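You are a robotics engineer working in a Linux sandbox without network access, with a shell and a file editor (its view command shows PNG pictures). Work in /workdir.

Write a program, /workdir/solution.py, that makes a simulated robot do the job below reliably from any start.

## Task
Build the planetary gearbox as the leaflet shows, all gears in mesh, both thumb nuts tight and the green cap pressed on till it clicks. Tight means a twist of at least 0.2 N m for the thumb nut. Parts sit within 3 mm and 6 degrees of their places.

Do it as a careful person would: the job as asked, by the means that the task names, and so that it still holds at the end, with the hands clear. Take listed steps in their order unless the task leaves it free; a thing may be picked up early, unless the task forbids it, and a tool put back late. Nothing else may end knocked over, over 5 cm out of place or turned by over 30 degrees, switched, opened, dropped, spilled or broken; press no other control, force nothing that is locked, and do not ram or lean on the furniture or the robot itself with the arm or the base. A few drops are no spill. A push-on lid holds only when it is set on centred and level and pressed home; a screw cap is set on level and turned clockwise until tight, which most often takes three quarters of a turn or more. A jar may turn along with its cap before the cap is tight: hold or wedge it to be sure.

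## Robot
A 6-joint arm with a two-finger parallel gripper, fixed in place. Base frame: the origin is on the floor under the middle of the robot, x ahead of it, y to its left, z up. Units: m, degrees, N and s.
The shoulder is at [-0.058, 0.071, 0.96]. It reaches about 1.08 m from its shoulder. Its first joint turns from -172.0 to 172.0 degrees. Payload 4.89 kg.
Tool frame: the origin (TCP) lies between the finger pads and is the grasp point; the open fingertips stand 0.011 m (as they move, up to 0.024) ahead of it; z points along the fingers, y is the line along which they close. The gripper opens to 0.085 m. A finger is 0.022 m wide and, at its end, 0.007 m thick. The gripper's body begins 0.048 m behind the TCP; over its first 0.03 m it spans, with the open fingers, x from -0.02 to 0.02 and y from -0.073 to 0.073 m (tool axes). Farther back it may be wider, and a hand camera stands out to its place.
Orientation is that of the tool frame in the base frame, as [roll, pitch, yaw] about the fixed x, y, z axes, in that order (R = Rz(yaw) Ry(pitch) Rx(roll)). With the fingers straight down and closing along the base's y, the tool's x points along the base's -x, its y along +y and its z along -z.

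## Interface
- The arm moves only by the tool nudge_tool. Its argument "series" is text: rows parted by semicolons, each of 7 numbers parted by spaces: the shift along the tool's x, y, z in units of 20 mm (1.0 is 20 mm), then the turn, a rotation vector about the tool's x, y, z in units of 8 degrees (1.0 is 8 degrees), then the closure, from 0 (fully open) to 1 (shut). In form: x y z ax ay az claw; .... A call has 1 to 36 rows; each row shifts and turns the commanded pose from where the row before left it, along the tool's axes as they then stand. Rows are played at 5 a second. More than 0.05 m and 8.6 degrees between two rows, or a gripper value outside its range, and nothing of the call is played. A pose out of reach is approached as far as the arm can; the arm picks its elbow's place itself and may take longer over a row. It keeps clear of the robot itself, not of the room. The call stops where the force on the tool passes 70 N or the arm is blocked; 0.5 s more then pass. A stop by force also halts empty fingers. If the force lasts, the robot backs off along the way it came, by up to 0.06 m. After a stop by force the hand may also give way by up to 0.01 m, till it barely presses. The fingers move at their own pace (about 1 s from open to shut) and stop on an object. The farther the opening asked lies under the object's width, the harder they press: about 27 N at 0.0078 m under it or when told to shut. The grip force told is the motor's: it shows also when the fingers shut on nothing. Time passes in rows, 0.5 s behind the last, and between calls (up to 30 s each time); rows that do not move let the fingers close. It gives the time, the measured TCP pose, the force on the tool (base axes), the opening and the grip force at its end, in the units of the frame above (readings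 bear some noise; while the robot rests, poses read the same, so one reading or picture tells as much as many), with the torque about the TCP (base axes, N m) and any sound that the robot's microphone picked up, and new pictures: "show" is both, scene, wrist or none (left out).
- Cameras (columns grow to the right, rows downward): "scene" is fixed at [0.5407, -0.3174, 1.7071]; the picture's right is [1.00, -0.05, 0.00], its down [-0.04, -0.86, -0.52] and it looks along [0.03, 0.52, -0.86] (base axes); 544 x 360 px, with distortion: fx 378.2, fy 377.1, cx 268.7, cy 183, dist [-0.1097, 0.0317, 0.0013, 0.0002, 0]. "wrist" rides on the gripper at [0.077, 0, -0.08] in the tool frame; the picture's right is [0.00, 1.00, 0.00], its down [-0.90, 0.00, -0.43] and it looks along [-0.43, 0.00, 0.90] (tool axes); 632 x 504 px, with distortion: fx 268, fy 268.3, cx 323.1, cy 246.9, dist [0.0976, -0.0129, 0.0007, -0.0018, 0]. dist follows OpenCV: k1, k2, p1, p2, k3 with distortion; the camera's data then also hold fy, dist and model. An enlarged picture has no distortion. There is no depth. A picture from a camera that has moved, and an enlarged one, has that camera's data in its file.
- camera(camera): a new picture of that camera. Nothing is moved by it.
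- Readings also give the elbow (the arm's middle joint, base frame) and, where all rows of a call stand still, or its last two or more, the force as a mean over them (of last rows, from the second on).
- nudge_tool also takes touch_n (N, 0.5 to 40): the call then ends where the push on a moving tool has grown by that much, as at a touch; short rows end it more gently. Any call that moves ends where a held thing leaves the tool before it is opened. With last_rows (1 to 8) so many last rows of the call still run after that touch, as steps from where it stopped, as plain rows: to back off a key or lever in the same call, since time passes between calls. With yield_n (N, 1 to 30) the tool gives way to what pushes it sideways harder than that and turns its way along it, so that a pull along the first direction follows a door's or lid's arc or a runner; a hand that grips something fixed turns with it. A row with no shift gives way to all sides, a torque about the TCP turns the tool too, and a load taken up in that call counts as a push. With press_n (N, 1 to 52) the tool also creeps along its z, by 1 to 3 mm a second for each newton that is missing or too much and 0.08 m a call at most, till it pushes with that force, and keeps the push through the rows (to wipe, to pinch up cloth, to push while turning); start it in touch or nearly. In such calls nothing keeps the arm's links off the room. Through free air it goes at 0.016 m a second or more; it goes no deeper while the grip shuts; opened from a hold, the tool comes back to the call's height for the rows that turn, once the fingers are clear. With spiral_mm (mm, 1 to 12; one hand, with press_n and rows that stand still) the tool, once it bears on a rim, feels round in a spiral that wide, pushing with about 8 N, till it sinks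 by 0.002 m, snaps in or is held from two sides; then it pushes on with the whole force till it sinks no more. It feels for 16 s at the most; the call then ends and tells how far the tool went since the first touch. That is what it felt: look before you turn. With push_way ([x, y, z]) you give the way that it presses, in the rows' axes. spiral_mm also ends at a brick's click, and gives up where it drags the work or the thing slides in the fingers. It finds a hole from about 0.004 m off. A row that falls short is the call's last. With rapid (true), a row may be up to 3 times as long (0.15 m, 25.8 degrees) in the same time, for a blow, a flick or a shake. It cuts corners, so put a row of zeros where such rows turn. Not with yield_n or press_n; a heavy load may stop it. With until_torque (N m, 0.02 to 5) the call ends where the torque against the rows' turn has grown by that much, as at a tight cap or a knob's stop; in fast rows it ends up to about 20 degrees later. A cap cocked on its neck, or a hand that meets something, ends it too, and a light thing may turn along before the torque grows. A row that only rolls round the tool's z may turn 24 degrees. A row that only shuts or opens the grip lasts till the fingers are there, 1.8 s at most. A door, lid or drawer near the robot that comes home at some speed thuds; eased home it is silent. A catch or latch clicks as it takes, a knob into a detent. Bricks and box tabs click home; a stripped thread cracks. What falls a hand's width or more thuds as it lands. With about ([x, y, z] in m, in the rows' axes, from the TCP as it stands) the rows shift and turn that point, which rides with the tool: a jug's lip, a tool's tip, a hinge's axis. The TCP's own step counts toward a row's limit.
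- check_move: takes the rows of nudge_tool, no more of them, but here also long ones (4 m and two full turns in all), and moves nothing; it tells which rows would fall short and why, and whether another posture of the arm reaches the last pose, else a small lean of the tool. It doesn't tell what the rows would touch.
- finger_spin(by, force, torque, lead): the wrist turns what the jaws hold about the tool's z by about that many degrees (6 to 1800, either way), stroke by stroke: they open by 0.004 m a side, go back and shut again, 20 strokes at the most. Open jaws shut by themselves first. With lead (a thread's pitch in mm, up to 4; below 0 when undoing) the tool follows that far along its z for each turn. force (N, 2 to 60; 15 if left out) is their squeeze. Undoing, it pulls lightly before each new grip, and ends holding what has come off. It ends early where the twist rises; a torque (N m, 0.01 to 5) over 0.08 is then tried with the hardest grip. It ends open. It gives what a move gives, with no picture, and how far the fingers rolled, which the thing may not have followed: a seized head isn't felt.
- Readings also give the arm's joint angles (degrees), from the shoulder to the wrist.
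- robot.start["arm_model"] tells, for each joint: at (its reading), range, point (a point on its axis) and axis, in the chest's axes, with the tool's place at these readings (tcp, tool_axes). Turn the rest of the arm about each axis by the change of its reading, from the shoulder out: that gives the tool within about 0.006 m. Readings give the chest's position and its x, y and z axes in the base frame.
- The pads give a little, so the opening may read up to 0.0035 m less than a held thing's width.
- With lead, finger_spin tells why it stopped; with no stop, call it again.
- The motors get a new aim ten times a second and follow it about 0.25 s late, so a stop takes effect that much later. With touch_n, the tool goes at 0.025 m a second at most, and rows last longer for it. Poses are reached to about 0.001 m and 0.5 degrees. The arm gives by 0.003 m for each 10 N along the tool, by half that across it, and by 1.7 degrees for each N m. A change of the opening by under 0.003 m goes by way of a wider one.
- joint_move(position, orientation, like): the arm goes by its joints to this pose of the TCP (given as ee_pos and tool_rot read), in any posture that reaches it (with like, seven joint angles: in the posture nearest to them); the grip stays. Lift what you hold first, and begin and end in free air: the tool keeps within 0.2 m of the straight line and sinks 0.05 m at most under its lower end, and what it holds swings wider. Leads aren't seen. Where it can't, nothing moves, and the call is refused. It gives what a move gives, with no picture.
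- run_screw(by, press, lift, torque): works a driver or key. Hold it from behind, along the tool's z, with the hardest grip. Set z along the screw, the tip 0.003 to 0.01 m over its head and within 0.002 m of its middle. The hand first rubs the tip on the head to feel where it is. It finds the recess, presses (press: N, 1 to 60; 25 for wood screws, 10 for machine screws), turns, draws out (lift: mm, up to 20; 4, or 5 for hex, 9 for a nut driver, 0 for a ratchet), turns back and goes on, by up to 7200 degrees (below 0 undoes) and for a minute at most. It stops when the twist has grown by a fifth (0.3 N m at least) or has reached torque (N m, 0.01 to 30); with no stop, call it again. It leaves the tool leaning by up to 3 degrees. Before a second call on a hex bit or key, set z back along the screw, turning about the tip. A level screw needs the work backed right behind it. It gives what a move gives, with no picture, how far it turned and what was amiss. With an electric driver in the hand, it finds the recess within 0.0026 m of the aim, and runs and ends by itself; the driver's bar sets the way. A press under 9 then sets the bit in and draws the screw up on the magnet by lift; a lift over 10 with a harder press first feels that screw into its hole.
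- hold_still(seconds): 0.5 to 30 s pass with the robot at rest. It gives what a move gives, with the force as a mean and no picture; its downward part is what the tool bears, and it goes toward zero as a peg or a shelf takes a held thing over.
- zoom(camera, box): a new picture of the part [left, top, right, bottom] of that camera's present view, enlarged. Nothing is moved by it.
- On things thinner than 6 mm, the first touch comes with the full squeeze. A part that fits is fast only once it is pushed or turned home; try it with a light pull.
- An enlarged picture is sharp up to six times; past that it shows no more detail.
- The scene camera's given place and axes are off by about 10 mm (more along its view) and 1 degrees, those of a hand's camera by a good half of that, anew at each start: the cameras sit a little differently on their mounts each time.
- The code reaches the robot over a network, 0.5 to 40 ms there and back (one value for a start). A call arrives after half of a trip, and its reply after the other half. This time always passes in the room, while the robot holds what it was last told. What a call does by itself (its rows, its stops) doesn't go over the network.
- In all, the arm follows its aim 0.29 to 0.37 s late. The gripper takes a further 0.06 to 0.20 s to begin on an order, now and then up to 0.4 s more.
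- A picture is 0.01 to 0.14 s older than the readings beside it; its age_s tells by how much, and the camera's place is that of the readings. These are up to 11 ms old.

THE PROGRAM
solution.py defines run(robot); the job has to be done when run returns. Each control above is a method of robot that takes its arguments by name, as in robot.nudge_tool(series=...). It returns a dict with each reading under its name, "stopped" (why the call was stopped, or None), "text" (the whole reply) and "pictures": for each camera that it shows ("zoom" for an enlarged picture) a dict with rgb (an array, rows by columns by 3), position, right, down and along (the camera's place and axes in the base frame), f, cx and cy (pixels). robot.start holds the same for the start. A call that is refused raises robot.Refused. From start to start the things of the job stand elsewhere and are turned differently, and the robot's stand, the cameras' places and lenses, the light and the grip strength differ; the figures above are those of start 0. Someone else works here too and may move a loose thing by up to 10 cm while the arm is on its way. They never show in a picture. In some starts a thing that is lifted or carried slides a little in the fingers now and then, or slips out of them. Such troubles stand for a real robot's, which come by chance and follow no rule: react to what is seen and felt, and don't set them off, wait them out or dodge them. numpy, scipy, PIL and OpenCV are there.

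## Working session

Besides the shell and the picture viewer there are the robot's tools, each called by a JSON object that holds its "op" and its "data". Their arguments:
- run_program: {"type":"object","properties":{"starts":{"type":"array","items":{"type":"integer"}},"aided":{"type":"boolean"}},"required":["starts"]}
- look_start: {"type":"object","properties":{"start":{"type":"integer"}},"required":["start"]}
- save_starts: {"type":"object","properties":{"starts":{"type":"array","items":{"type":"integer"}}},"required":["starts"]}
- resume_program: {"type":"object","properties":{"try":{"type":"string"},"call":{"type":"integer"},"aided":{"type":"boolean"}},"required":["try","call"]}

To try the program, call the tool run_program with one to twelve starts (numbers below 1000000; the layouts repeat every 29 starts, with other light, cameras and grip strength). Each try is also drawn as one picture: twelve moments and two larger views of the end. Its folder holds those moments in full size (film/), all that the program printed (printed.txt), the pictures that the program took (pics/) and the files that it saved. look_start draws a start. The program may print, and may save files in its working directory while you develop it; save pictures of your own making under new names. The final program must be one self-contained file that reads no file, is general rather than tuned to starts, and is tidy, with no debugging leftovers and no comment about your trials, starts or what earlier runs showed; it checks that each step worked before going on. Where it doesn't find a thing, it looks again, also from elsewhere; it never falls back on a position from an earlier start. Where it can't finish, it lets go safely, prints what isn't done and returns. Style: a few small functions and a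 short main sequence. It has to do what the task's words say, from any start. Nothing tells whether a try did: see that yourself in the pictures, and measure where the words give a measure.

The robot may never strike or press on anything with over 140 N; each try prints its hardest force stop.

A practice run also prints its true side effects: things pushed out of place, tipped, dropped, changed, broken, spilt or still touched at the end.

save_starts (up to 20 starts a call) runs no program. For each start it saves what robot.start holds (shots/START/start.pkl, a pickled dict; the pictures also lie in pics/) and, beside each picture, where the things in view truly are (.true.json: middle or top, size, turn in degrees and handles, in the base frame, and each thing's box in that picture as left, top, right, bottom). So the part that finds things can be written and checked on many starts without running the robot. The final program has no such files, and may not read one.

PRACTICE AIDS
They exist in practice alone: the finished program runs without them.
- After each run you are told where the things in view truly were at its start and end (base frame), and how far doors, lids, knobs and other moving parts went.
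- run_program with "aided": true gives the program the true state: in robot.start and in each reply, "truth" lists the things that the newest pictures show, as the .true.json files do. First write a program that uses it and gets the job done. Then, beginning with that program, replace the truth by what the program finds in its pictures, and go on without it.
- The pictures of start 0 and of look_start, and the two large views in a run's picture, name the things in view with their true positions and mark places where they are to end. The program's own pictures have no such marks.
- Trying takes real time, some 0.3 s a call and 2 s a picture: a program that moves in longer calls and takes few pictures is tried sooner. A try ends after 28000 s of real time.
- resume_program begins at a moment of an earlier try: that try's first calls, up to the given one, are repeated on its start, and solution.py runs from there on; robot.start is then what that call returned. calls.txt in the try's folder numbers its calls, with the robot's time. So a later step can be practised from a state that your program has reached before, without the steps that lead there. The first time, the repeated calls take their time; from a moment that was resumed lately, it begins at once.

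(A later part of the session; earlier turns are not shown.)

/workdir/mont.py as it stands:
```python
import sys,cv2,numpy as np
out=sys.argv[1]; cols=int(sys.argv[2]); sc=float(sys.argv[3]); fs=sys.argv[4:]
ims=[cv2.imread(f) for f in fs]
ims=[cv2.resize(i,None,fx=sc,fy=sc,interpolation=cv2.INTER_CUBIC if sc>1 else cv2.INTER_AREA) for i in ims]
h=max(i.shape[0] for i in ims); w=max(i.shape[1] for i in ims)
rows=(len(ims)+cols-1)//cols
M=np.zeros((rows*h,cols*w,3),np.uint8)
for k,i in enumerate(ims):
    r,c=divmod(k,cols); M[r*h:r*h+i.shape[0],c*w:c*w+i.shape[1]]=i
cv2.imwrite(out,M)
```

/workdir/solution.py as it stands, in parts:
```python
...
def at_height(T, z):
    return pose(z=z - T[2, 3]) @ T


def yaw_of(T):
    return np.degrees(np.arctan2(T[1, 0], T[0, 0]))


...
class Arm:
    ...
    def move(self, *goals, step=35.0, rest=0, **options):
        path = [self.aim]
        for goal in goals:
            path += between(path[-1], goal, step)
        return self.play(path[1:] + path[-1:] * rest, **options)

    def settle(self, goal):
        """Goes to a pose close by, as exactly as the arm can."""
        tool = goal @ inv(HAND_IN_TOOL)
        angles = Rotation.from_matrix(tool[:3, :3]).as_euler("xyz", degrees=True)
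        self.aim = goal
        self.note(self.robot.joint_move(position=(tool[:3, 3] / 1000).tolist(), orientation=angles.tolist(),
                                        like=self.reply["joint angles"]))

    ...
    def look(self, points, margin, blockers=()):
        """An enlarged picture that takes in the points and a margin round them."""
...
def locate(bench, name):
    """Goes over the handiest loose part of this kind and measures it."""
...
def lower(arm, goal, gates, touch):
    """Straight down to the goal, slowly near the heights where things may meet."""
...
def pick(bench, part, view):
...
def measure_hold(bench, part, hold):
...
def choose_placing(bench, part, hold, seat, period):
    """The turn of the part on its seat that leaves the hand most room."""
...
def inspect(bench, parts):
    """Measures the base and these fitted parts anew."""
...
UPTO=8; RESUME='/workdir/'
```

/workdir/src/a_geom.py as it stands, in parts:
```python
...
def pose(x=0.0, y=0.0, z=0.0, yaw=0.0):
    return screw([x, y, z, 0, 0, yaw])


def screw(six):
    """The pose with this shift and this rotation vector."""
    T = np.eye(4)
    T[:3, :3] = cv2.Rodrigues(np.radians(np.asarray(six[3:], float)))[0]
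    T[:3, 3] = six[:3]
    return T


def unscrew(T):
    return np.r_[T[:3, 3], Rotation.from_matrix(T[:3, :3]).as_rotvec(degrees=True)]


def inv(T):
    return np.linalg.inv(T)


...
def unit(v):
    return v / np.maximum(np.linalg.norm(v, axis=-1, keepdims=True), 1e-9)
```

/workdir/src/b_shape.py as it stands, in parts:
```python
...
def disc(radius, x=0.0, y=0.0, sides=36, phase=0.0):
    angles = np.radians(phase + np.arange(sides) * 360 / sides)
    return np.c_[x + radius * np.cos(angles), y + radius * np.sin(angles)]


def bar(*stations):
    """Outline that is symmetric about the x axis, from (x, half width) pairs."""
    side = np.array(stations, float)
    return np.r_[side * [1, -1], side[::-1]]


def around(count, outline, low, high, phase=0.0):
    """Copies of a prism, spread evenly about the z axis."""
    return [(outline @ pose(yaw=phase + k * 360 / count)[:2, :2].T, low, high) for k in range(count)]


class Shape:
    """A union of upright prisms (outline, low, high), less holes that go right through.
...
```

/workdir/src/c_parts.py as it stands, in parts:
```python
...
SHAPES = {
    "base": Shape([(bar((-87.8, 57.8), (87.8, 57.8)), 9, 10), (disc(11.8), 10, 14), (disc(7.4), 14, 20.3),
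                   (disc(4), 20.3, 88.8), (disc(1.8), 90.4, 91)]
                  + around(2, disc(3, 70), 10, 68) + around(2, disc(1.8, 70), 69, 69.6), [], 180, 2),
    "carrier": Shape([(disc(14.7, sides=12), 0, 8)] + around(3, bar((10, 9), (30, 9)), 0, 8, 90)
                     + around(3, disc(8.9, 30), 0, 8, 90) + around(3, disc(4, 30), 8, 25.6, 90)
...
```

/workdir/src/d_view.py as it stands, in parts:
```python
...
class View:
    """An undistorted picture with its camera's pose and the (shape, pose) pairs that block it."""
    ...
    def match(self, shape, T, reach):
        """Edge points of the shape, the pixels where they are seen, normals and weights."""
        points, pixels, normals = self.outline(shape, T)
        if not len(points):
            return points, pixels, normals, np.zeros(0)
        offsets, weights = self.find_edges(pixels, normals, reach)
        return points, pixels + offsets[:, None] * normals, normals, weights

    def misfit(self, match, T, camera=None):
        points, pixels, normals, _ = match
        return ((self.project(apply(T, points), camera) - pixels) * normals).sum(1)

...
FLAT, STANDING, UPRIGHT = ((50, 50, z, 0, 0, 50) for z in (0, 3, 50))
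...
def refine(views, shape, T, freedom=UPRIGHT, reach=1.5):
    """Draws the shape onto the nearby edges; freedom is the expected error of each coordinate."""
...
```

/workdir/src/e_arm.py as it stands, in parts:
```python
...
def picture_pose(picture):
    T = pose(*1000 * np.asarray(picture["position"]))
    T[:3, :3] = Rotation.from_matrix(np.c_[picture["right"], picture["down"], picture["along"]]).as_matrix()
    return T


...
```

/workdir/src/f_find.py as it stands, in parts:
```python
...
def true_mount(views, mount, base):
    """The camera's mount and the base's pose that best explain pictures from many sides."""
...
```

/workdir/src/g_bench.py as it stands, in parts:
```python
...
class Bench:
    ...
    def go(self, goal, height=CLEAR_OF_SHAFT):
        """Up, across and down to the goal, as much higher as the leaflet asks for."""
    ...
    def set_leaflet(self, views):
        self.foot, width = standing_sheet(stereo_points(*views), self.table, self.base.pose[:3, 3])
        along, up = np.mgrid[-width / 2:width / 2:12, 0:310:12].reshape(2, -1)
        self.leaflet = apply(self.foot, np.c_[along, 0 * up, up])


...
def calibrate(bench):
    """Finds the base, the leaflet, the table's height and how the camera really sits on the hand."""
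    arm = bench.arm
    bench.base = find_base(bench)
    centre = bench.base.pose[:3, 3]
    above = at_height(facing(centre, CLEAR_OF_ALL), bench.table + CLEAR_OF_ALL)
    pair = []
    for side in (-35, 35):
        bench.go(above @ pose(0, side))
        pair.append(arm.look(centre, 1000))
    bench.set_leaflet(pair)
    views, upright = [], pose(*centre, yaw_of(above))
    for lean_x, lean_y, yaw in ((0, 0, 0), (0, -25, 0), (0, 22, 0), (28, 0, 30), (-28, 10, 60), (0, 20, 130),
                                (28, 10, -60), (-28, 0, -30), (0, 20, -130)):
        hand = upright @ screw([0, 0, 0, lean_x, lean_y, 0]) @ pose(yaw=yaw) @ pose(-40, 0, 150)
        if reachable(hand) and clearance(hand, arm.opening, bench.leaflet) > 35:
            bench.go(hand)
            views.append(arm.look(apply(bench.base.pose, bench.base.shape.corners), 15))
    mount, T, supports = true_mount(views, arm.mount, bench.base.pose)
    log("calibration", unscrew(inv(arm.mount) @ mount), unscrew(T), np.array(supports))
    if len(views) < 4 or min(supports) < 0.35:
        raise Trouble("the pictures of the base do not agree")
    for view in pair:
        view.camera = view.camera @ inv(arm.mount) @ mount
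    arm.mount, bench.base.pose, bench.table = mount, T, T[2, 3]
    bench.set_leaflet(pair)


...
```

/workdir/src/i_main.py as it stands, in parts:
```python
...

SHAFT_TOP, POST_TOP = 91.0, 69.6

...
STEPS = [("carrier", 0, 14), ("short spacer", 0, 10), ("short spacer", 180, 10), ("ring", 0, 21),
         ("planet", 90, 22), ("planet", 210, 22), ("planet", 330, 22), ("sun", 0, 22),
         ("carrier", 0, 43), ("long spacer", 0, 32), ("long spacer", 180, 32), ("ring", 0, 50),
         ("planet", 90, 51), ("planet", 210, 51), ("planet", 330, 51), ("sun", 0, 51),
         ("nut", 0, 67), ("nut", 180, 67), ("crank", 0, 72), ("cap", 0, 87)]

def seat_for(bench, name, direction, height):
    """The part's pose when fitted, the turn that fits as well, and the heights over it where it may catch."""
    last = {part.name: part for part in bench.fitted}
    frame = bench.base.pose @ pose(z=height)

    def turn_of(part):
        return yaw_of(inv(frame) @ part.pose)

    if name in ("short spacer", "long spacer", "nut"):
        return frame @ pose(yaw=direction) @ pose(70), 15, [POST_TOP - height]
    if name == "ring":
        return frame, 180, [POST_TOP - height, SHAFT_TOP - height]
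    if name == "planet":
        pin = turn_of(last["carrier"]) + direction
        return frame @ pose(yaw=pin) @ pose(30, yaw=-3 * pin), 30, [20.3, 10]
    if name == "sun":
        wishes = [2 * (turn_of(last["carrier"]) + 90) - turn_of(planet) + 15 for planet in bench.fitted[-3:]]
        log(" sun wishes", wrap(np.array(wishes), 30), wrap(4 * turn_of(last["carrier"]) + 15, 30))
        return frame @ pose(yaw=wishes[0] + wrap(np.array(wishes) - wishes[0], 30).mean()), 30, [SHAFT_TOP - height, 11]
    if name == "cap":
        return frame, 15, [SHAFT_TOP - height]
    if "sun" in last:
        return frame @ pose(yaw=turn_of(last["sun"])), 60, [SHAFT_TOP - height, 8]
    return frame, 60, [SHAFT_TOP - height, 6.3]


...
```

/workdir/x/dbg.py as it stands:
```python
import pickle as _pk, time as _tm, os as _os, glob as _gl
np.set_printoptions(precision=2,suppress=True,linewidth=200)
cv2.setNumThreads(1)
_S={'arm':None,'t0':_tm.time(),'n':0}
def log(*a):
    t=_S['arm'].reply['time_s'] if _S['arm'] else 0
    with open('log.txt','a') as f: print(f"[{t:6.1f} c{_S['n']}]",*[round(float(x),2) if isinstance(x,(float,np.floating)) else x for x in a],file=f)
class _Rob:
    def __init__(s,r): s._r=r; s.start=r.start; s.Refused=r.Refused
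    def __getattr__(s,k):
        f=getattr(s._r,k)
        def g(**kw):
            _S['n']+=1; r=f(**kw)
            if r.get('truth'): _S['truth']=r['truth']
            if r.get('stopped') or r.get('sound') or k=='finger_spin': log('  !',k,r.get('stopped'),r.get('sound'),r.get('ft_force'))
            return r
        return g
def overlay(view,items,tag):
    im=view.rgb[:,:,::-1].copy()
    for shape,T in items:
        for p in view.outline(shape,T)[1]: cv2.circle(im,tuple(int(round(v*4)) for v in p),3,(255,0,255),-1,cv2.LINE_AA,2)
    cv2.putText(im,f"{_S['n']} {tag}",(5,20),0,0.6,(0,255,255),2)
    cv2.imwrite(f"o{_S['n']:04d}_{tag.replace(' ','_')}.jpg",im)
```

```bash
cd /workdir && cat runs/008_*/log.txt
```

```text
[  40.4 c24] calibration [ 1.77  3.11 14.86  0.11  0.2   0.56] [624.94 362.26 740.27   0.     0.   135.47] [0.68 0.72 0.6  0.64 0.58 0.69 0.58 0.67 0.6 ]
[  96.8 c40] carrier 0.80[346 612 743] 0.73[815  58 743]
[  96.8 c40] short spacer 0.80[532 253 742] 0.78[417 294 742]
[  96.8 c40] long spacer 0.86[599 248 741] 0.84[881 -55 742]
[  96.8 c40] ring 0.84[492 571 743] 0.81[800 219 743]
[  96.8 c40] planet 0.64[757 371 741] 0.63[649 504 740] 0.62[704 452 740] 0.61[411 520 741] 0.60[385 368 741] 0.57[763 -38 742]
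[  96.8 c40] sun 0.68[211 431 741] 0.63[976 186 741]
[  96.8 c40] nut 0.96[533 152 742] 0.83[683  37 743]
[  96.8 c40] crank 0.79[260 536 743]
[  96.8 c40] cap 0.91[461 334 742]
[ 101.6 c41] === step 0 ('carrier', 0, 14) real 112.37
[ 106.4 c43] locate carrier [816.12  58.34 744.47   0.     0.   109.76] 0.74
[ 110.2 c45]  second look [-0.37 -0.05  0.21  0.    0.    0.03] 0.61 grip [-24.25 -14.     1.5    0.     0.    30.  ] width 27.8
[ 115.6 c48]  gripped 17.9 33.8 [0.2, 0.0, -0.6] err [-0.19 -0.76  0.38  0.   -0.1  -0.02]
[ 115.6 c48]  placing (np.float64(-3.1541741621753645), np.int64(60), 0)
[ 119.9 c50]   hold [ 0.29 -0.32 -0.4  -0.21  0.01 -0.15] 0.69
[ 119.9 c50]   hold [ 0.29 -0.29 -0.4   0.    0.   -0.23] 0.69
[ 119.9 c50]   hold [ 0.38 -0.31 -0.03  0.    0.   -0.23] 0.66
[ 121.9 c52]  entry err [ 0.07  0.23 -0.12 -0.1   0.2   0.18] [0.8, -0.3, 0.4]
[ 128.8 c53]  down None [ 0.39 -0.01  1.28  0.    0.1   0.18] [1.5, 0.6, 1.9] [-0.07, 0.04, -0.01] 17.9
[ 133.0 c57]   base [ 0.14 -0.07  0.    0.    0.   -0.12] 0.69
[ 133.0 c58]   seen carrier [0.46 0.26 0.   0.   0.   0.39] 0.73 [ 0.62  0.34  0.93  0.03 -0.21  0.42] 0.78
[ 134.1 c59] === step 1 ('short spacer', 0, 10) real 150.24
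[ 136.6 c61] locate short spacer [533.23 253.56 740.74   0.     0.    -0.  ] 0.96
[ 138.9 c63]  second look [ 0.01 -0.01  0.23  0.    0.   -0.01] 0.93 grip [   0.    0.    2.   -0.   -0. -165.] width 28.1
[ 143.2 c66]  gripped 16.7 33.6 [0.1, -0.6, 1.4] err [ 0.34  0.32  0.18  0.1   0.   -0.11]
[ 143.2 c66]  placing (np.float64(-4.714397809171634), np.int64(165), 0)
[ 147.4 c68]   hold [-0.51 -0.27 -0.61 -0.09 -0.14 -0.  ] 0.91
[ 147.4 c68]   hold [-0.56 -0.25 -0.65 -0.   -0.   -0.  ] 0.9
[ 147.4 c68]   hold [-0.08 -0.3  -0.01 -0.   -0.   -0.  ] 0.87
[ 149.7 c70]  entry err [ 0.16 -0.39 -0.1   0.2  -0.1   0.25] [0.9, 0.0, 0.2]
[ 149.7 c71]   ! nudge_tool stopped in row 9: the force on the tool changed by as much as was asked; the commanded pose now lies on the row's line, as far along as the tool got None [0.1, -0.1, 0.6]
[ 152.2 c71]  down stopped in row 9: the force on the tool changed by as much as was asked; the commanded pose now lies on the row's line, as far along as the tool got [ 0.02  0.65 52.8   0.2  -0.1   0.25] [0.1, -0.1, 0.6] [-0.01, 0.01, 0.0] 16.7
[ 156.0 c75]   base [-0.79 -0.06  0.    0.    0.    0.04] 0.6
[ 156.0 c76]   seen short spacer [ 0.03 -0.1   0.    0.    0.    0.  ] 0.87 [-0.37 -0.18  1.69  0.23 -0.48  0.  ] 0.92
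[ 157.1 c77] === step 2 ('short spacer', 180, 10) real 177.02
[ 160.3 c79] locate short spacer [418.11 294.58 740.59   0.     0.     0.  ] 0.96
[ 162.6 c81]  second look [-0.07  0.14  0.29  0.    0.    0.  ] 0.9 grip [   0.    0.    2.   -0.   -0. -150.] width 28.0
[ 167.0 c84]  gripped 17.7 33.9 [-0.3, -0.1, 0.1] err [ 0.37  0.2   0.19  0.1  -0.2  -0.1 ]
[ 167.0 c84]  placing (np.float64(-4.373445643158516), np.int64(330), 0)
[ 171.5 c86]   hold [-0.42 -0.29 -0.77 -0.12 -0.05 -0.  ] 0.83
[ 171.5 c86]   hold [-0.45 -0.27 -0.8  -0.   -0.    0.  ] 0.83
[ 171.5 c86]   hold [ 0.13 -0.31 -0.01 -0.   -0.    0.  ] 0.79
[ 173.9 c88]  entry err [ 0.3   0.33 -0.39 -0.    0.1   0.22] [-0.2, 0.7, 0.0]
[ 173.9 c89]   ! nudge_tool stopped in row 9: the force on the tool changed by as much as was asked; the commanded pose now lies on the row's line, as far along as the tool got None [-0.1, 1.3, 0.9]
[ 176.2 c89]  down stopped in row 9: the force on the tool changed by as much as was asked; the commanded pose now lies on the row's line, as far along as the tool got [-0.24  0.17 52.91 -0.    0.1   0.22] [-0.1, 1.3, 0.9] [0.02, 0.0, -0.01] 17.7
[ 180.1 c93]   base [ 0.65 -0.08  0.    0.    0.   -0.09] 0.8
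[ 180.1 c94]   seen short spacer [0.52 0.49 0.   0.   0.   0.  ] 0.86 [ 0.19  0.3   1.5   0.13 -0.47 -0.  ] 0.91
[ 181.1 c95] === step 3 ('ring', 0, 21) real 204.14
[ 184.0 c97] locate ring [800.37 218.85 744.04   0.     0.   138.58] 0.82
[ 187.7 c99]  second look [-0.09  0.04  0.35  0.    0.    0.  ] 0.78 grip [-70.    0.    1.5   0.    0.   -0. ] width 29.7
[ 192.1 c102]  gripped 20.4 33.6 [-0.7, 0.9, -0.2] err [ 1.02 -0.47 -0.21 -0.    0.1  -0.21]
[ 192.1 c102]  placing (np.float64(-3.1509438901036404), np.int64(0), 0)
[ 195.4 c104]   hold [-0.35 -0.42 -0.01  0.26 -0.26 -0.06] 0.9
[ 195.4 c104]   hold [-0.19 -0.31 -0.01  0.    0.    0.08] 0.89
[ 195.4 c104]   hold [-0.18 -0.31  0.    0.    0.    0.08] 0.89
[ 197.3 c106]  entry err [-0.18  0.68  0.52  0.1  -0.2   0.08] [0.3, 0.0, -0.5]
[ 197.3 c107]   ! nudge_tool stopped in row 19: the force on the tool changed by as much as was asked; the commanded pose now lies on the row's line, as far along as the tool got None [0.2, -0.7, -0.1]
[ 201.6 c107]  down stopped in row 19: the force on the tool changed by as much as was asked; the commanded pose now lies on the row's line, as far along as the tool got [-0.08 -0.09 41.52  0.1  -0.1   0.08] [0.2, -0.7, -0.1] [-0.03, -0.01, 0.02] 20.4
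[ 205.7 c111]   base [-1.2   0.05  0.    0.    0.   -0.06] 0.33
[ 205.7 c112]   seen ring [-0.55  0.5   0.    0.    0.    0.17] 0.16 [ 3.28  2.26 -0.05  6.72 11.9  -0.38] 0.17
[ 205.7 c113]   seen carrier [ 1.06 -0.29  0.    0.    0.    0.44] 0.61 [ 1.27 -0.32  1.46  0.01 -0.01  0.15] 0.77
[ 207.0 c114] === step 4 ('planet', 90, 22) real 237.6
[ 210.2 c116] locate planet [704.77 452.7  740.39   0.     0.    31.61] 0.89
[ 212.8 c118]  second look [ 0.02  0.05 -0.21  0.    0.   -0.06] 0.86 grip [  0.    0.   12.7   0.    0.  180. ] width 26.9
[ 217.7 c121]  gripped 16.4 33.8 [0.0, -0.4, 0.5] err [ 0.73  1.18 -0.42 -0.   -0.2   0.05]
[ 217.7 c121]  placing (np.float64(-0.9393750372949232), np.int64(120), 0)
[ 222.2 c123]   hold [-0.29 -0.29 -0.31 -0.03 -0.08 -0.72] 0.87
[ 222.2 c123]   hold [-0.29 -0.28 -0.28  0.    0.   -0.75] 0.87
[ 222.2 c123]   hold [-0.1  -0.29 -0.01  0.    0.   -0.74] 0.86
[ 225.2 c125]  entry err [ 1.1  -4.84  5.6  -0.8   0.1   0.03] [2.4, 10.2, 11.7]
[ 225.2 c126]   ! nudge_tool stopped in row 6: the force on the tool changed by as much as was asked; the commanded pose now lies on the row's line, as far along as the tool got None [-1.1, 0.6, 0.9]
[ 226.8 c126]  down stopped in row 6: the force on the tool changed by as much as was asked; the commanded pose now lies on the row's line, as far along as the tool got [ 1.42 -4.52 29.4  -0.9   0.3  -0.07] [-1.1, 0.6, 0.9] [0.05, 0.02, -0.01] 16.0
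[ 230.7 c130]   base [1.1  0.27 0.   0.   0.   0.21] 0.62
[ 230.7 c131]   seen planet [-0.15  0.33  0.    0.    0.    0.04] 0.08 [-3.03  0.63 -1.76  0.9   0.75  1.43] 0.13
[ 230.7 c132]   seen carrier [ 0.38  0.41  0.    0.    0.   -0.86] 0.72 [ 0.52  0.25  1.21 -0.27 -0.24 -0.9 ] 0.75
[ 232.2 c133] === step 5 ('planet', 210, 22) real 271.28
[ 235.4 c135] locate planet [757.75 371.16 740.36   0.     0.    12.54] 0.88
[ 238.0 c137]  second look [ 0.04 -0.04 -0.35  0.    0.    0.03] 0.86 grip [  0.    0.   12.7   0.    0.  180. ] width 27.0
[ 242.7 c140]  gripped 16.4 34.0 [0.5, -0.2, -0.1] err [-0.05  0.54  0.11  0.1  -0.1   0.07]
[ 242.7 c140]  placing (np.float64(-2.1522134743808436), np.int64(60), 0)
[ 246.0 c142]   hold [-0.02 -0.35 -0.07 -0.34 -0.2  -0.45] 0.87
[ 246.0 c142]   hold [-0.08 -0.24 -0.07 -0.   -0.   -0.73] 0.88
[ 246.0 c142]   hold [-0.03 -0.24 -0.   -0.    0.   -0.72] 0.88
[ 249.1 c144]  entry err [-0.52  0.7   1.94  0.2   0.1   0.04] [-0.1, -2.1, 3.0]
[ 249.1 c145]   ! nudge_tool stopped in row 9: the force on the tool changed by as much as was asked; the commanded pose now lies on the row's line, as far along as the tool got None [1.0, -1.4, 1.7]
[ 251.3 c145]  down stopped in row 9: the force on the tool changed by as much as was asked; the commanded pose now lies on the row's line, as far along as the tool got [-0.08  1.56 18.45  0.5   0.5  -0.16] [1.0, -1.4, 1.7] [-0.06, -0.07, -0.03] 16.2
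[ 255.4 c149]   base [ 0.03 -0.13  0.    0.    0.   -0.05] 0.59
[ 255.4 c150]   seen planet [-0.09 -0.16  0.    0.    0.   -0.03] 0.17 [-0.66 -1.08  2.24  0.39 -1.77  0.39] 0.24
[ 255.4 c151]   seen carrier [ 0.5   0.21  0.    0.    0.   -0.45] 0.71 [ 0.47  0.25 -0.05  0.15  0.12 -0.48] 0.71
[ 256.9 c152] === step 6 ('planet', 330, 22) real 304.44
[ 259.3 c154] locate planet [649.49 504.33 740.5    0.     0.    14.86] 0.88
[ 261.9 c156]  second look [ 0.    0.    0.26  0.    0.   -0.06] 0.85 grip [   0.     0.    12.7   -0.    -0.  -165. ] width 26.8
[ 266.6 c159]  gripped 16.4 33.9 [0.3, 0.1, -0.3] err [-0.95  0.82 -0.54  0.2  -0.    0.1 ]
[ 266.6 c159]  placing (np.float64(-2.4491607714806616), np.int64(270), 0)
[ 270.1 c161]   hold [-0.24 -0.18 -0.93  0.09 -0.1   0.51] 0.87
[ 270.1 c161]   hold [-0.27 -0.21 -0.92  0.   -0.    0.6 ] 0.87
[ 270.1 c161]   hold [ 0.34 -0.23 -0.02  0.   -0.    0.63] 0.78
[ 273.2 c163]  entry err [ 0.47 -0.47  1.07 -0.1  -0.1   0.27] [-0.1, 0.8, 1.7]
[ 273.2 c164]   ! nudge_tool stopped in row 7: the force on the tool changed by as much as was asked; the commanded pose now lies on the row's line, as far along as the tool got None [-0.8, -0.5, 1.0]
[ 275.1 c164]  down stopped in row 7: the force on the tool changed by as much as was asked; the commanded pose now lies on the row's line, as far along as the tool got [-0.17  0.03 22.07 -0.2   0.    0.17] [-0.8, -0.5, 1.0] [-0.01, 0.03, 0.01] 16.2
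[ 279.4 c168]   base [-0.04 -0.49  0.    0.    0.    0.34] 0.62
[ 279.4 c169]   seen planet [-0.23 -0.13  0.    0.    0.    0.84] 0.16 [-2.94  2.02 -2.04  0.79 -0.5   0.76] 0.22
[ 279.4 c170]   seen carrier [0.06 0.36 0.   0.   0.   0.6 ] 0.4 [0.44 0.01 1.16 0.01 0.46 0.47] 0.39
[ 280.9 c171] === step 7 ('sun', 0, 22) real 336.17
[ 284.5 c173] locate sun [211.62 431.32 740.82   0.     0.    49.96] 0.83
[ 287.2 c175]  second look [ 0.06  0.04 -0.51  0.    0.    0.  ] 0.84 grip [   0.     0.    22.5   -0.    -0.  -150. ] width 25.9
[ 291.8 c178]  gripped 16.0 33.6 [-0.3, -0.8, -0.2] err [ 0.32 -0.06  1.51 -0.1   0.    0.17]
[ 291.8 c178]  sun wishes [-13.16 -14.81  13.41] -14.55
[ 291.8 c178]  placing (np.float64(3.668243104098293), np.int64(90), 4)
[ 296.4 c180]   hold [-0.12 -0.51 -0.44 -0.42 -0.44 -0.  ] 0.87
[ 296.4 c180]   hold [-0.19 -0.4  -0.33  0.   -0.   -0.28] 0.85
[ 296.4 c180]   hold [-0.   -0.41 -0.01  0.   -0.   -0.28] 0.83
[ 298.4 c182]  entry err [ 0.24  0.24  0.74  0.    0.1  -0.1 ] [1.1, -0.5, 0.0]
[ 298.4 c183]   ! nudge_tool stopped in row 18: the force on the tool changed by as much as was asked; the commanded pose now lies on the row's line, as far along as the tool got None [0.8, -0.4, 1.2]
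[ 302.5 c183]  down stopped in row 18: the force on the tool changed by as much as was asked; the commanded pose now lies on the row's line, as far along as the tool got [ 0.36  0.1  30.74  0.    0.1  -0.1 ] [0.8, -0.4, 1.2] [0.02, 0.01, -0.01] 16.0
[ 306.6 c187]   base [ 0.21  0.43  0.    0.    0.   -0.29] 0.55
[ 306.6 c188]   seen sun [0.22 0.43 0.   0.   0.   0.26] 0.15 [-1.59 -2.6   0.33 -0.01 -0.47  1.11] 0.18
[ 307.9 c189] === step 8 ('carrier', 0, 43) real 368.46
```

```bash
cd /workdir/runs/008_start5 && python3 ../../mont.py ../../v/a.png 3 0.9 pics/057_zoom.png pics/075_zoom.png pics/093_zoom.png o0058* o0076* o0094* o0068* o0104* pics/111_zoom.png
```

```text
[ WARN:0@0.005] global loadsave.cpp:275 findDecoder imread_('pics/057_zoom.png'): can't open/read file: check file path/integrity
[ WARN:0@0.012] global loadsave.cpp:275 findDecoder imread_('pics/093_zoom.png'): can't open/read file: check file path/integrity
[ WARN:0@0.018] global loadsave.cpp:275 findDecoder imread_('pics/111_zoom.png'): can't open/read file: check file path/integrity
Traceback (most recent call last):
  File "/workdir/runs/008_start5/../../mont.py", line 4, in <module>
    ims=[cv2.resize(i,None,fx=sc,fy=sc,interpolation=cv2.INTER_CUBIC if sc>1 else cv2.INTER_AREA) for i in ims]
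         ~~~~~~~~~~^^^^^^^^^^^^^^^^^^^^^^^^^^^^^^^^^^^^^^^^^^^^^^^^^^^^^^^^^^^^^^^^^^^^^^^^^^^^^^
cv2.error: OpenCV(4.12.0) /io/opencv/modules/imgproc/src/resize.cpp:4208: error: (-215:Assertion failed) !ssize.empty() in function 'resize'
```

View /workdir/v/a.png

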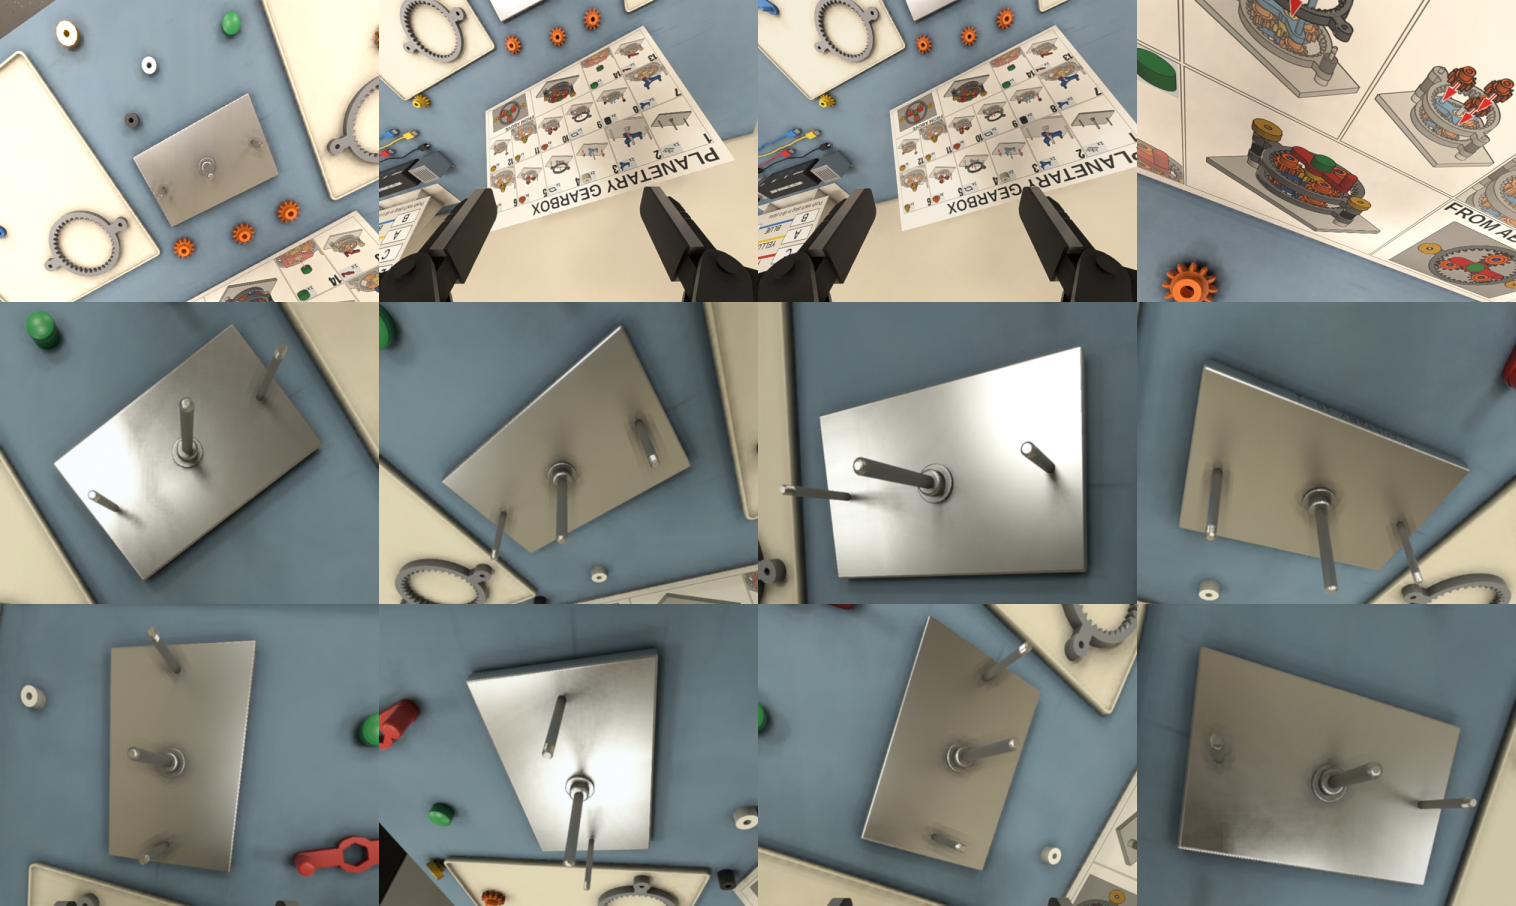

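```bash
cd /workdir/runs/008_start5 && ls pics/*.png | tr '\n' ' '; python3 ../../mont.py ../../v/a.png 3 0.9 pics/075_zoom.png o0058* o0076* o0050* o0068* o0104* o0112* o0123* o0180*
```

```text
pics/000_scene.png pics/000_wrist.png pics/002_zoom.png pics/005_zoom.png pics/007_zoom.png pics/009_zoom.png pics/012_zoom.png pics/014_zoom.png pics/017_zoom.png pics/019_zoom.png pics/022_zoom.png pics/025_zoom.png pics/027_zoom.png pics/030_zoom.png pics/033_zoom.png pics/036_zoom.png pics/039_zoom.png pics/042_zoom.png pics/045_zoom.png pics/048_zoom.png pics/051_zoom.png pics/054_zoom.png pics/058_zoom.png pics/060_zoom.png pics/066_zoom.png pics/075_zoom.png pics/076_zoom.png pics/080_zoom.png pics/082_zoom.png pics/088_zoom.png pics/096_zoom.png pics/097_zoom.png pics/100_zoom.png pics/102_zoom.png pics/108_zoom.png pics/116_zoom.png pics/117_zoom.png pics/120_zoom.png pics/123_zoom.png pics/128_zoom.png pics/136_zoom.png pics/137_zoom.png pics/138_zoom.png pics/141_zoom.png pics/144_zoom.png pics/149_zoom.png pics/157_zoom.png pics/158_zoom.png pics/159_zoom.png pics/162_zoom.png pics/165_zoom.png pics/170_zoom.png pics/178_zoom.png pics/179_zoom.png pics/180_zoom.png pics/183_zoom.png pics/185_zoom.png pics/191_zoom.png pics/199_zoom.png pics/200_zoom.png pics/201_zoom.png pics/204_zoom.png pics/206_zoom.png pics/212_zoom.png pics/219_zoom.png pics/220_zoom.png 
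```

View /workdir/v/a.png

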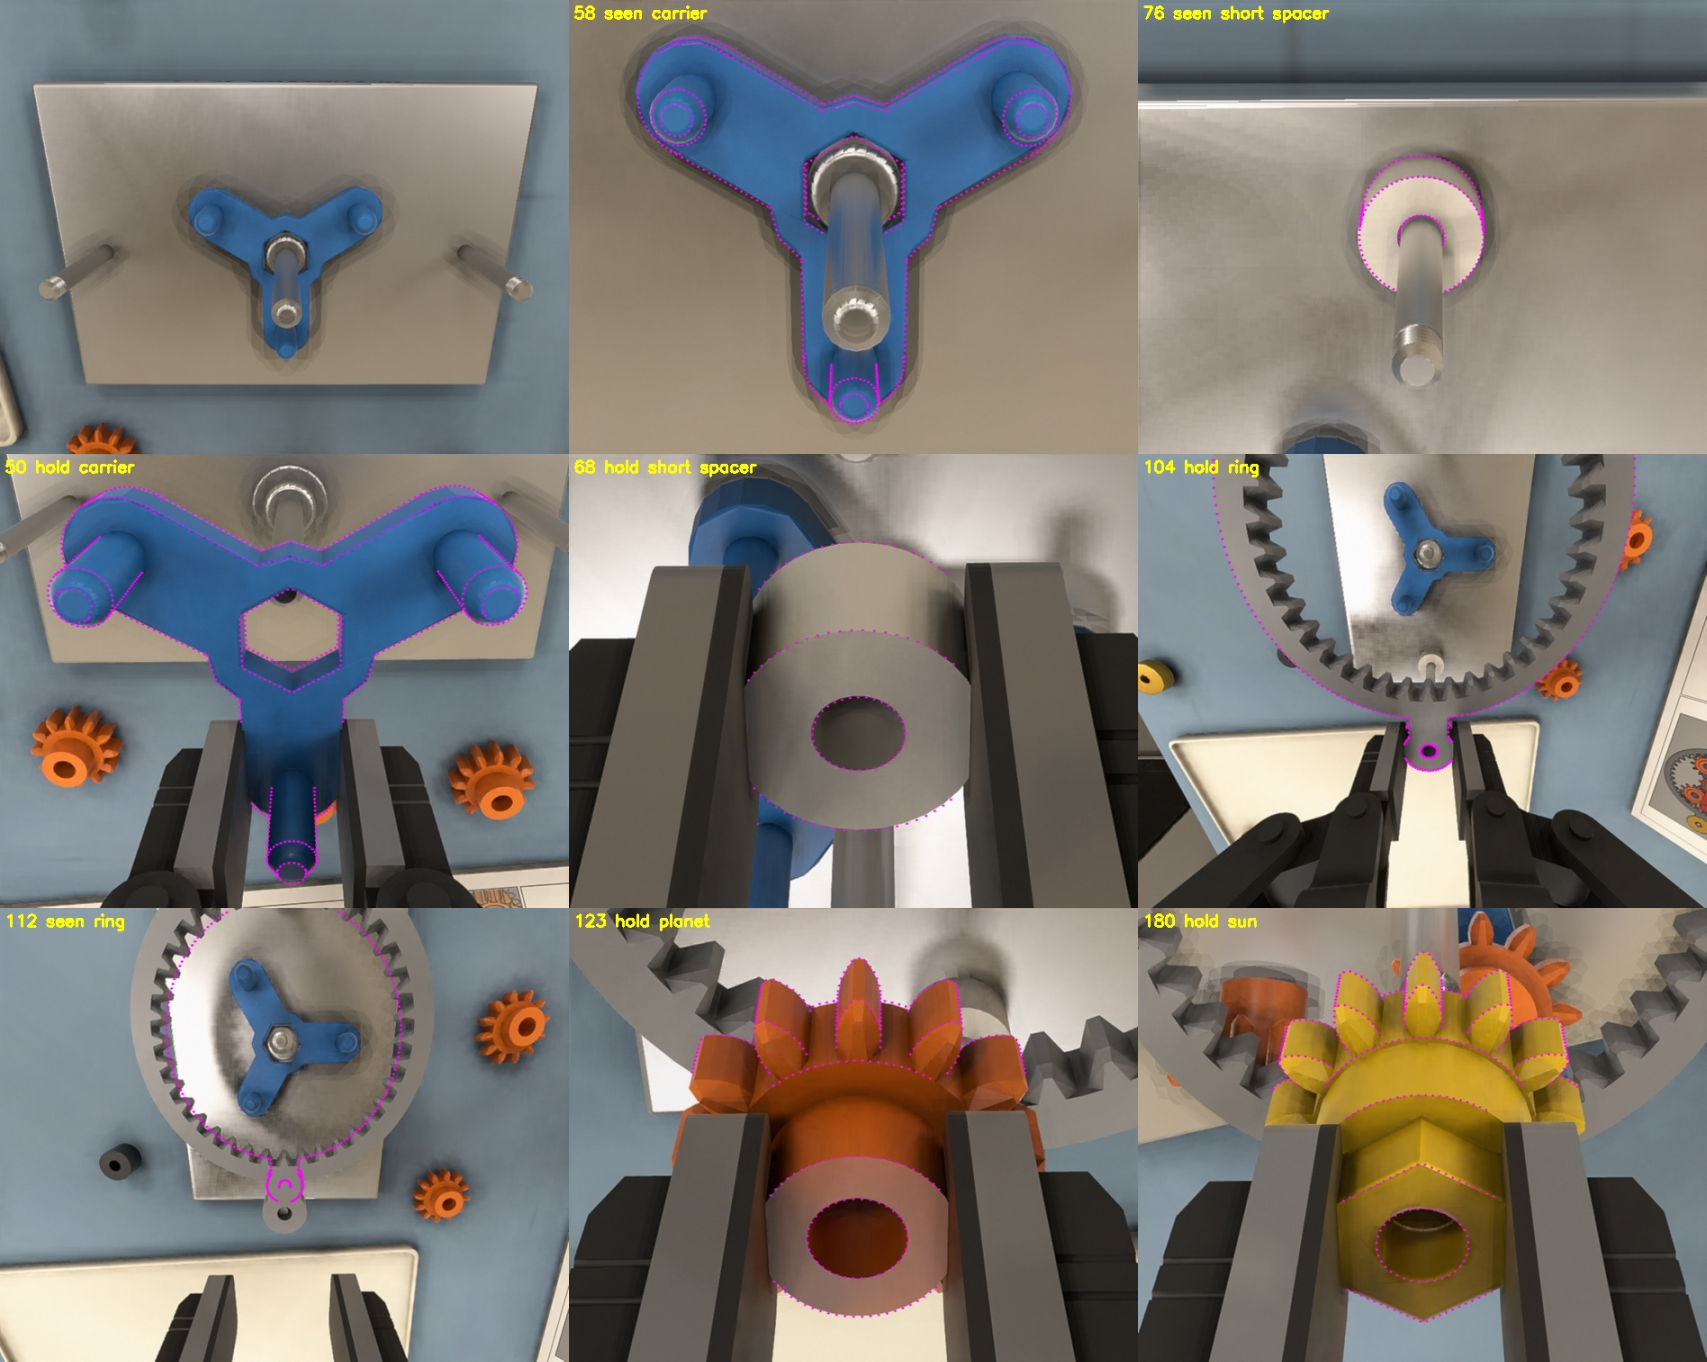

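```bash
cd /workdir && cat runs/008_start5/pics/009_zoom.json; cat > x/basefit.py <<'EOF'
import glob,pickle,sys,time,json
for f in sorted(glob.glob('src/[a-f]_*.py')): exec(open(f).read())
np.set_printoptions(precision=2,suppress=True,linewidth=200)
def load(f):
    j=json.load(open(f[:-3]+'json')); j['rgb']=cv2.imread(f)[:,:,::-1]; j.setdefault('f',j.get('fx'))
    return View(j,picture_pose(j))
def mk(p):
    return Shape([(bar((-p[0], p[1]), (p[0], p[1])), p[2]-0.45, p[2]), (disc(p[3]), 11, p[4]), (disc(p[5]), p[4], p[6]),
                   (disc(p[7]), p[6], p[8]), (disc(p[9]), 90.5, 91)]
                  + around(2, disc(p[10], p[14]), 11, p[11]) + around(2, disc(p[12], p[14]), p[13]-0.5, p[13]), [], 180, 1)
p=np.array([87.8,57.8,10.6,11.8,14.6,7.4,21,4,88.8,1.8,3,68.3,1.8,69.9,70])
sets=[]
for r,b in (('007_start0',pose(613.2,273.1,740,141.3)),('008_start5',pose(624.9,362.3,740,135.5))):
    V=[load(f) for f in sorted(glob.glob(f'runs/{r}/pics/*_zoom.png'))[3:12]]
    sets.append([V,np.eye(4),b])
def deform(P,p,d):
    P=P.copy(); r=np.hypot(*P.T[:2]); plate=(abs(P[:,0])>p[0]-0.1)|(abs(P[:,1])>p[1]-0.1); post=(r>60)&~plate; z=P[:,2].copy()
    D=np.zeros_like(P)
    D[plate]=np.c_[np.sign(P[plate,0])*d[0],np.sign(P[plate,1])*d[1],np.full(plate.sum(),d[2])]
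    C=np.zeros_like(P); C[post,0]=np.sign(P[post,0])*p[14]; u=(P-C)*[1,1,0]; rr=np.linalg.norm(u,axis=1); u=unit(u)
    for m,i,k in ((~post,3,4),(~post,5,6),(~post,7,8),(~post,9,None),(post,10,11),(post,12,13)):
        s=m&~plate&(abs(rr-p[i])<0.15); D[s]+=u[s]*d[i]
        if k: D[s&(z>p[k]-0.6),2]+=d[k]
    D[post,0]+=np.sign(P[post,0])*d[14]
    return P+D
for it in range(3):
    sh=SHAPES['base']=mk(p); M=[]
    for s in sets:
        s[1],s[2],sup=true_mount(*s); print(unscrew(s[1]),unscrew(s[2]),np.array(sup))
        M.append([v.match(sh,s[2],2.5) for v in s[0]])
    def res(x):
        out=[x[:15]*0.5]
        for k,(s,ms) in enumerate(zip(sets,M)):
            c=x[15+10*k:25+10*k]
            for v,m in zip(s[0],ms): out.append(v.misfit((deform(m[0],p,x[:15]),)+m[1:],s[2]@pose(*c[6:]),v.camera@screw(c[:6]))*np.sqrt(m[3]))
        return np.concatenate(out)
    x=least_squares(res,np.zeros(35),loss='cauchy',f_scale=0.6).x; p=p+x[:15]; print(p, x[15:])
for s in sets:
    print(np.array([unscrew(inv(s[2])@refine([v],sh,s[2],FLAT)[0])[[0,1,5]] for v in s[0]]).T)
EOF
python3 x/basefit.py
```

```text
{"position": [0.5822, 0.3406, 1.0052], "right": [-0.3561, 0.9345, -0.0052], "down": [0.8409, 0.3228, 0.4343], "along": [0.4075, 0.1502, -0.9008], "f": 517.3, "cx": 317.7, "cy": 453.6, "age_s": 0.042}[ 1.86 -0.61 -7.75 -0.2  -0.41  0.17] [613.16 272.06 738.96   0.     0.   141.15] [0.69 0.74 0.73 0.61 0.69 0.72 0.56 0.68 0.7 ]
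[ 1.81  1.42 14.68 -0.03  0.14  0.51] [624.09 361.91 739.25   0.     0.   135.49] [0.73 0.78 0.55 0.67 0.65 0.74 0.69 0.7  0.65]
[91.33 60.1   7.78 12.51 12.29  7.89 18.36  4.03 89.13  1.87  3.   67.1   2.04 68.4  72.89] [  0.15   2.89 -10.16  -0.05  -0.05   0.06   0.04   0.08   3.72  -0.1    0.27   2.96  -9.34  -0.03  -0.06   0.07   0.13  -0.35   3.07  -0.1 ]
[  2.1    2.34 -17.94  -0.22  -0.47   0.25] [613.08 272.03 742.65   0.     0.   141.05] [0.71 0.76 0.76 0.62 0.75 0.74 0.59 0.74 0.72]
[ 2.01  4.39  5.44 -0.05  0.09  0.57] [624.24 362.27 742.24   0.     0.   135.41] [0.74 0.78 0.65 0.66 0.68 0.77 0.7  0.74 0.72]
[92.02 60.55  7.18 12.74 11.88  8.05 18.12  4.06 89.14  1.9   3.03 66.88  2.07 68.2  73.46] [ 0.01  0.5  -1.95 -0.02 -0.    0.    0.02  0.01  0.77 -0.02  0.04  0.56 -1.91 -0.02 -0.01  0.01  0.01 -0.06  0.69 -0.01]
[  2.08   2.99 -20.2   -0.23  -0.48   0.3 ] [613.09 271.96 743.55   0.     0.   141.02] [0.71 0.77 0.76 0.58 0.74 0.74 0.6  0.73 0.72]
[ 2.    4.99  3.55 -0.05  0.09  0.58] [624.3  362.32 742.89   0.     0.   135.4 ] [0.74 0.78 0.65 0.66 0.68 0.78 0.71 0.74 0.71]
[92.25 60.7   6.97 12.81 11.64  8.15 18.21  4.07 89.14  1.91  3.03 66.82  2.07 68.14 73.64] [ 0.03  0.03 -0.36 -0.02  0.   -0.05  0.07 -0.03  0.13  0.02  0.04  0.15 -0.63 -0.01 -0.01 -0.01  0.02 -0.01  0.25 -0.01]
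[[ 0.03  0.11  0.07  0.43 -0.07  0.06 -0.16  0.13  0.  ]
 [-0.15  0.04 -0.04 -0.26  0.12  0.08  0.16  0.21 -0.1 ]
 [-0.03  0.07  0.03 -0.15  0.13  0.07 -0.13  0.02 -0.05]]
[[-0.03 -0.07  0.31 -0.27 -0.06 -0.13 -0.04  0.14  0.12]
 [-0.05 -0.09 -0.23 -0.03  0.14  0.02  0.14  0.16  0.04]
 [-0.06 -0.08  0.04 -0.09  0.12 -0.03  0.01 -0.01  0.01]]
```

```bash
cd /workdir && sed -i 's/^p=np.array.*/p=np.array([87.7,57.7,11,12,15.3,7.75,21.8,3.9,89.2,1.8,2.9,68.1,2,69.4,70])/; s/out=\[x\[:15\]\*0.5\]/out=[x[:15]*0.5,x[14:15]*1000]/' x/basefit.py && python3 x/basefit.py
```

```text
[ 1.94 -0.73 -7.49 -0.21 -0.44  0.21] [613.15 272.04 738.69   0.     0.   141.1 ] [0.69 0.75 0.75 0.65 0.73 0.73 0.6  0.71 0.73]
[ 1.86  1.34 14.96 -0.03  0.11  0.56] [624.04 361.9  739.     0.     0.   135.44] [0.74 0.79 0.6  0.68 0.68 0.78 0.71 0.74 0.69]
[87.7  57.7  11.13 12.12 15.52  7.77 21.9   3.86 89.25  1.8   2.88 68.03  1.99 69.31 70.  ] [-0.04 -0.11  0.02 -0.03  0.01 -0.02  0.    0.01 -0.05  0.01  0.11 -0.1  -0.04 -0.02 -0.04  0.04  0.07  0.03 -0.   -0.08]
[ 1.94 -0.62 -7.82 -0.21 -0.46  0.27] [613.17 271.95 738.8    0.     0.   141.07] [0.68 0.77 0.75 0.6  0.74 0.73 0.6  0.7  0.72]
[ 1.95  1.27 14.93 -0.04  0.08  0.6 ] [623.99 361.92 738.95   0.     0.   135.37] [0.73 0.79 0.62 0.67 0.68 0.78 0.71 0.75 0.71]
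[87.68 57.7  11.15 12.15 15.52  7.77 21.9   3.87 89.25  1.8   2.89 68.02  1.97 69.27 70.  ] [-0.03 -0.23  0.33 -0.03  0.02 -0.07  0.07 -0.04 -0.14  0.03  0.03 -0.05  0.01 -0.01 -0.01  0.01  0.02  0.01  0.03 -0.02]
[ 1.93 -0.63 -7.81 -0.21 -0.45  0.27] [613.18 271.95 738.78   0.     0.   141.07] [0.68 0.77 0.75 0.59 0.74 0.73 0.6  0.7  0.72]
[ 1.95  1.26 14.96 -0.04  0.08  0.6 ] [623.99 361.92 738.94   0.     0.   135.37] [0.73 0.79 0.63 0.67 0.68 0.78 0.71 0.76 0.71]
[87.67 57.7  11.16 12.16 15.49  7.77 21.89  3.87 89.25  1.8   2.89 68.01  1.96 69.26 70.  ] [-0.01 -0.22  0.31 -0.03  0.02 -0.06  0.06 -0.04 -0.13  0.03  0.02 -0.05 -0.01 -0.01 -0.01  0.01  0.02  0.02  0.04 -0.02]
[[ 0.05 -0.    0.08  0.34 -0.08  0.07 -0.53  0.18  0.04]
 [-0.24  0.01 -0.02 -0.16  0.08  0.13  0.23  0.23 -0.1 ]
 [-0.04  0.05  0.01 -0.16  0.13  0.04 -0.07  0.01 -0.06]]
[[-0.11 -0.07  0.29 -0.16 -0.07 -0.08 -0.02  0.06  0.11]
 [-0.09 -0.02 -0.27 -0.03  0.16  0.02  0.14  0.14 -0.  ]
 [-0.05 -0.08  0.03 -0.1   0.12 -0.03 -0.   -0.    0.  ]]
```

```bash
cd /workdir && python3 - <<'EOF'
p='src/c_parts.py'; s=open(p).read()
old=s[s.index('    "base": Shape'):s.index('    "carrier": Shape')]
s=s.replace(old,'''    "base": Shape([(bar((-87.7, 57.7), (87.7, 57.7)), 10.65, 11.1), (disc(12.1), 11.1, 15.5), (disc(7.8), 15.5, 21.9),
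                   (disc(3.9), 21.9, 89.2), (disc(1.8), 90.5, 91)]
                  + around(2, disc(2.9, 70), 11.1, 68) + around(2, disc(2, 70), 68.8, 69.3), [], 180, 1.5),
''')
open(p,'w').write(s)
p='src/g_bench.py'; s=open(p).read()
s=s.replace('''    pair = []
    for side in (-35, 35):
        bench.go(above @ pose(0, side))
        pair.append(arm.look(centre, 1000))
    bench.set_leaflet(pair)
    views, upright = [], pose(*centre, yaw_of(above))
    for lean_x, lean_y, yaw in ((0, 0, 0), (0, -25, 0), (0, 22, 0), (28, 0, 30), (-28, 10, 60), (0, 20, 130),
                                (28, 10, -60), (-28, 0, -30), (0, 20, -130)):
        hand = upright @ screw([0, 0, 0, lean_x, lean_y, 0]) @ pose(yaw=yaw) @ pose(-40, 0, 150)
''','''    pair = []
    for side in (-35, 35):
        bench.go(above @ pose(0, side))
        pair.append(arm.look(centre, 1000))
    bench.set_leaflet(pair)
    views, upright = [], pose(*centre, yaw_of(above))
    for lean_x, lean_y, yaw, distance in (
            (0, 5, 0, 360), (0, 5, -90, 330), (0, 20, -130, 140), (28, 10, -60, 140), (-28, 0, -30, 140),
            (0, -25, 0, 130), (0, 0, 0, 115), (0, 22, 0, 130), (28, 0, 30, 140), (-28, 10, 60, 140),
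            (0, 20, 130, 140), (0, 5, 90, 330)):
        hand = upright @ screw([0, 0, 0, lean_x, lean_y, 0]) @ pose(yaw=yaw) @ pose(-30, 0, distance)
''')
open(p,'w').write(s)
p='src/i_main.py'; s=open(p).read()
old=s[s.index("STEPS = "):s.index("def seat_for")]
s=s.replace(old,'''STEPS = [("carrier", 0, 15.5), ("short spacer", 0, 11), ("short spacer", 180, 11), ("ring", 0, 22),
         ("planet", 90, 23.5), ("planet", 210, 23.5), ("planet", 330, 23.5), ("sun", 0, 23.5),
         ("carrier", 0, 44.5), ("long spacer", 0, 33), ("long spacer", 180, 33), ("ring", 0, 51),
         ("planet", 90, 52.5), ("planet", 210, 52.5), ("planet", 330, 52.5), ("sun", 0, 52.5),
         ("nut", 0, 67), ("nut", 180, 67), ("crank", 0, 73.5), ("cap", 0, 87)]


''').replace("91.0, 69.6","91.0, 69.3")
open(p,'w').write(s)
p='x/dbg.py'; s=open(p).read()
s=s.replace("            if r.get('truth')","""            if k=='zoom':
                z=dict(r['pictures']['zoom']); z['rgb']=cv2.imencode('.jpg',z['rgb'],[1,97,cv2.IMWRITE_JPEG_SAMPLING_FACTOR,cv2.IMWRITE_JPEG_SAMPLING_FACTOR_444])[1]; a=_S['arm']
                with open('views.pkl','ab') as fo: _pk.dump(dict(n=_S['n'],pic=z,hand=a.hand,mount=a.mount,width=a.width,truth=r.get('truth')),fo)
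            if r.get('truth')""")
open(p,'w').write(s)
p='x/e6.py'; s=open(p).read()
s+='''    if 'experiment' in globals(): experiment(bench)
'''
open(p,'w').write(s)
EOF
cat > mk.sh <<'EOF'
#!/bin/bash
# mk.sh UPTO [RESUME] [EXTRA]
cat src/[a-z]_*.py x/dbg.py x/e6.py $3 > solution.py
echo "UPTO=$1; RESUME='/workdir/$2'" >> solution.py
python3 -c "import solution"
EOF
cat > x/x1.py <<'EOF'
def experiment(bench):
    arm=bench.arm
    part, view = locate(bench, 'short spacer')
    hold = pick(bench, part, view)
    seat,period,gates=seat_for(bench,*STEPS[1])
    yaw, short = choose_placing(bench, part, hold, seat, period)
    seat = seat @ pose(yaw=yaw)
    hover = at_height(seat, bench.table + 102) @ inv(hold)
    bench.go(hover, hover[2, 3] - bench.table)
    hold = measure_hold(bench, part, hold)
    zero=at_height(seat,bench.table)@inv(hold)
    for dx,dy in ((0,0),(0,0),(.7,0),(-.7,0),(0,.7),(0,-.7),(1.4,0),(-1.4,0),(0,1.4),(0,-1.4),(2.2,0),(0,2.2),(3,0),(0,4)):
        g=zero@pose(dx,dy)
        arm.move(pose(z=74)@g,step=10); arm.settle(pose(z=74)@g)
        e=unscrew(inv(zero)@arm.hand)[:3]
        st=lower(arm,pose(z=54)@g,[0,5,10,15,20],8)
        log('try',dx,dy,e,'->',bool(st),unscrew(inv(zero)@arm.hand)[:3],arm.reply['ft_force'],arm.width)
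        arm.move(at_height(arm.aim,zero[2,3]+74),step=5)
    log(arm.reply['text'])
    bench.go(hover, hover[2, 3] - bench.table)
    hold = measure_hold(bench, part, hold); inspect(bench,[])
EOF
./mk.sh 1 none x/x1.py
```

```text
(no output)
```

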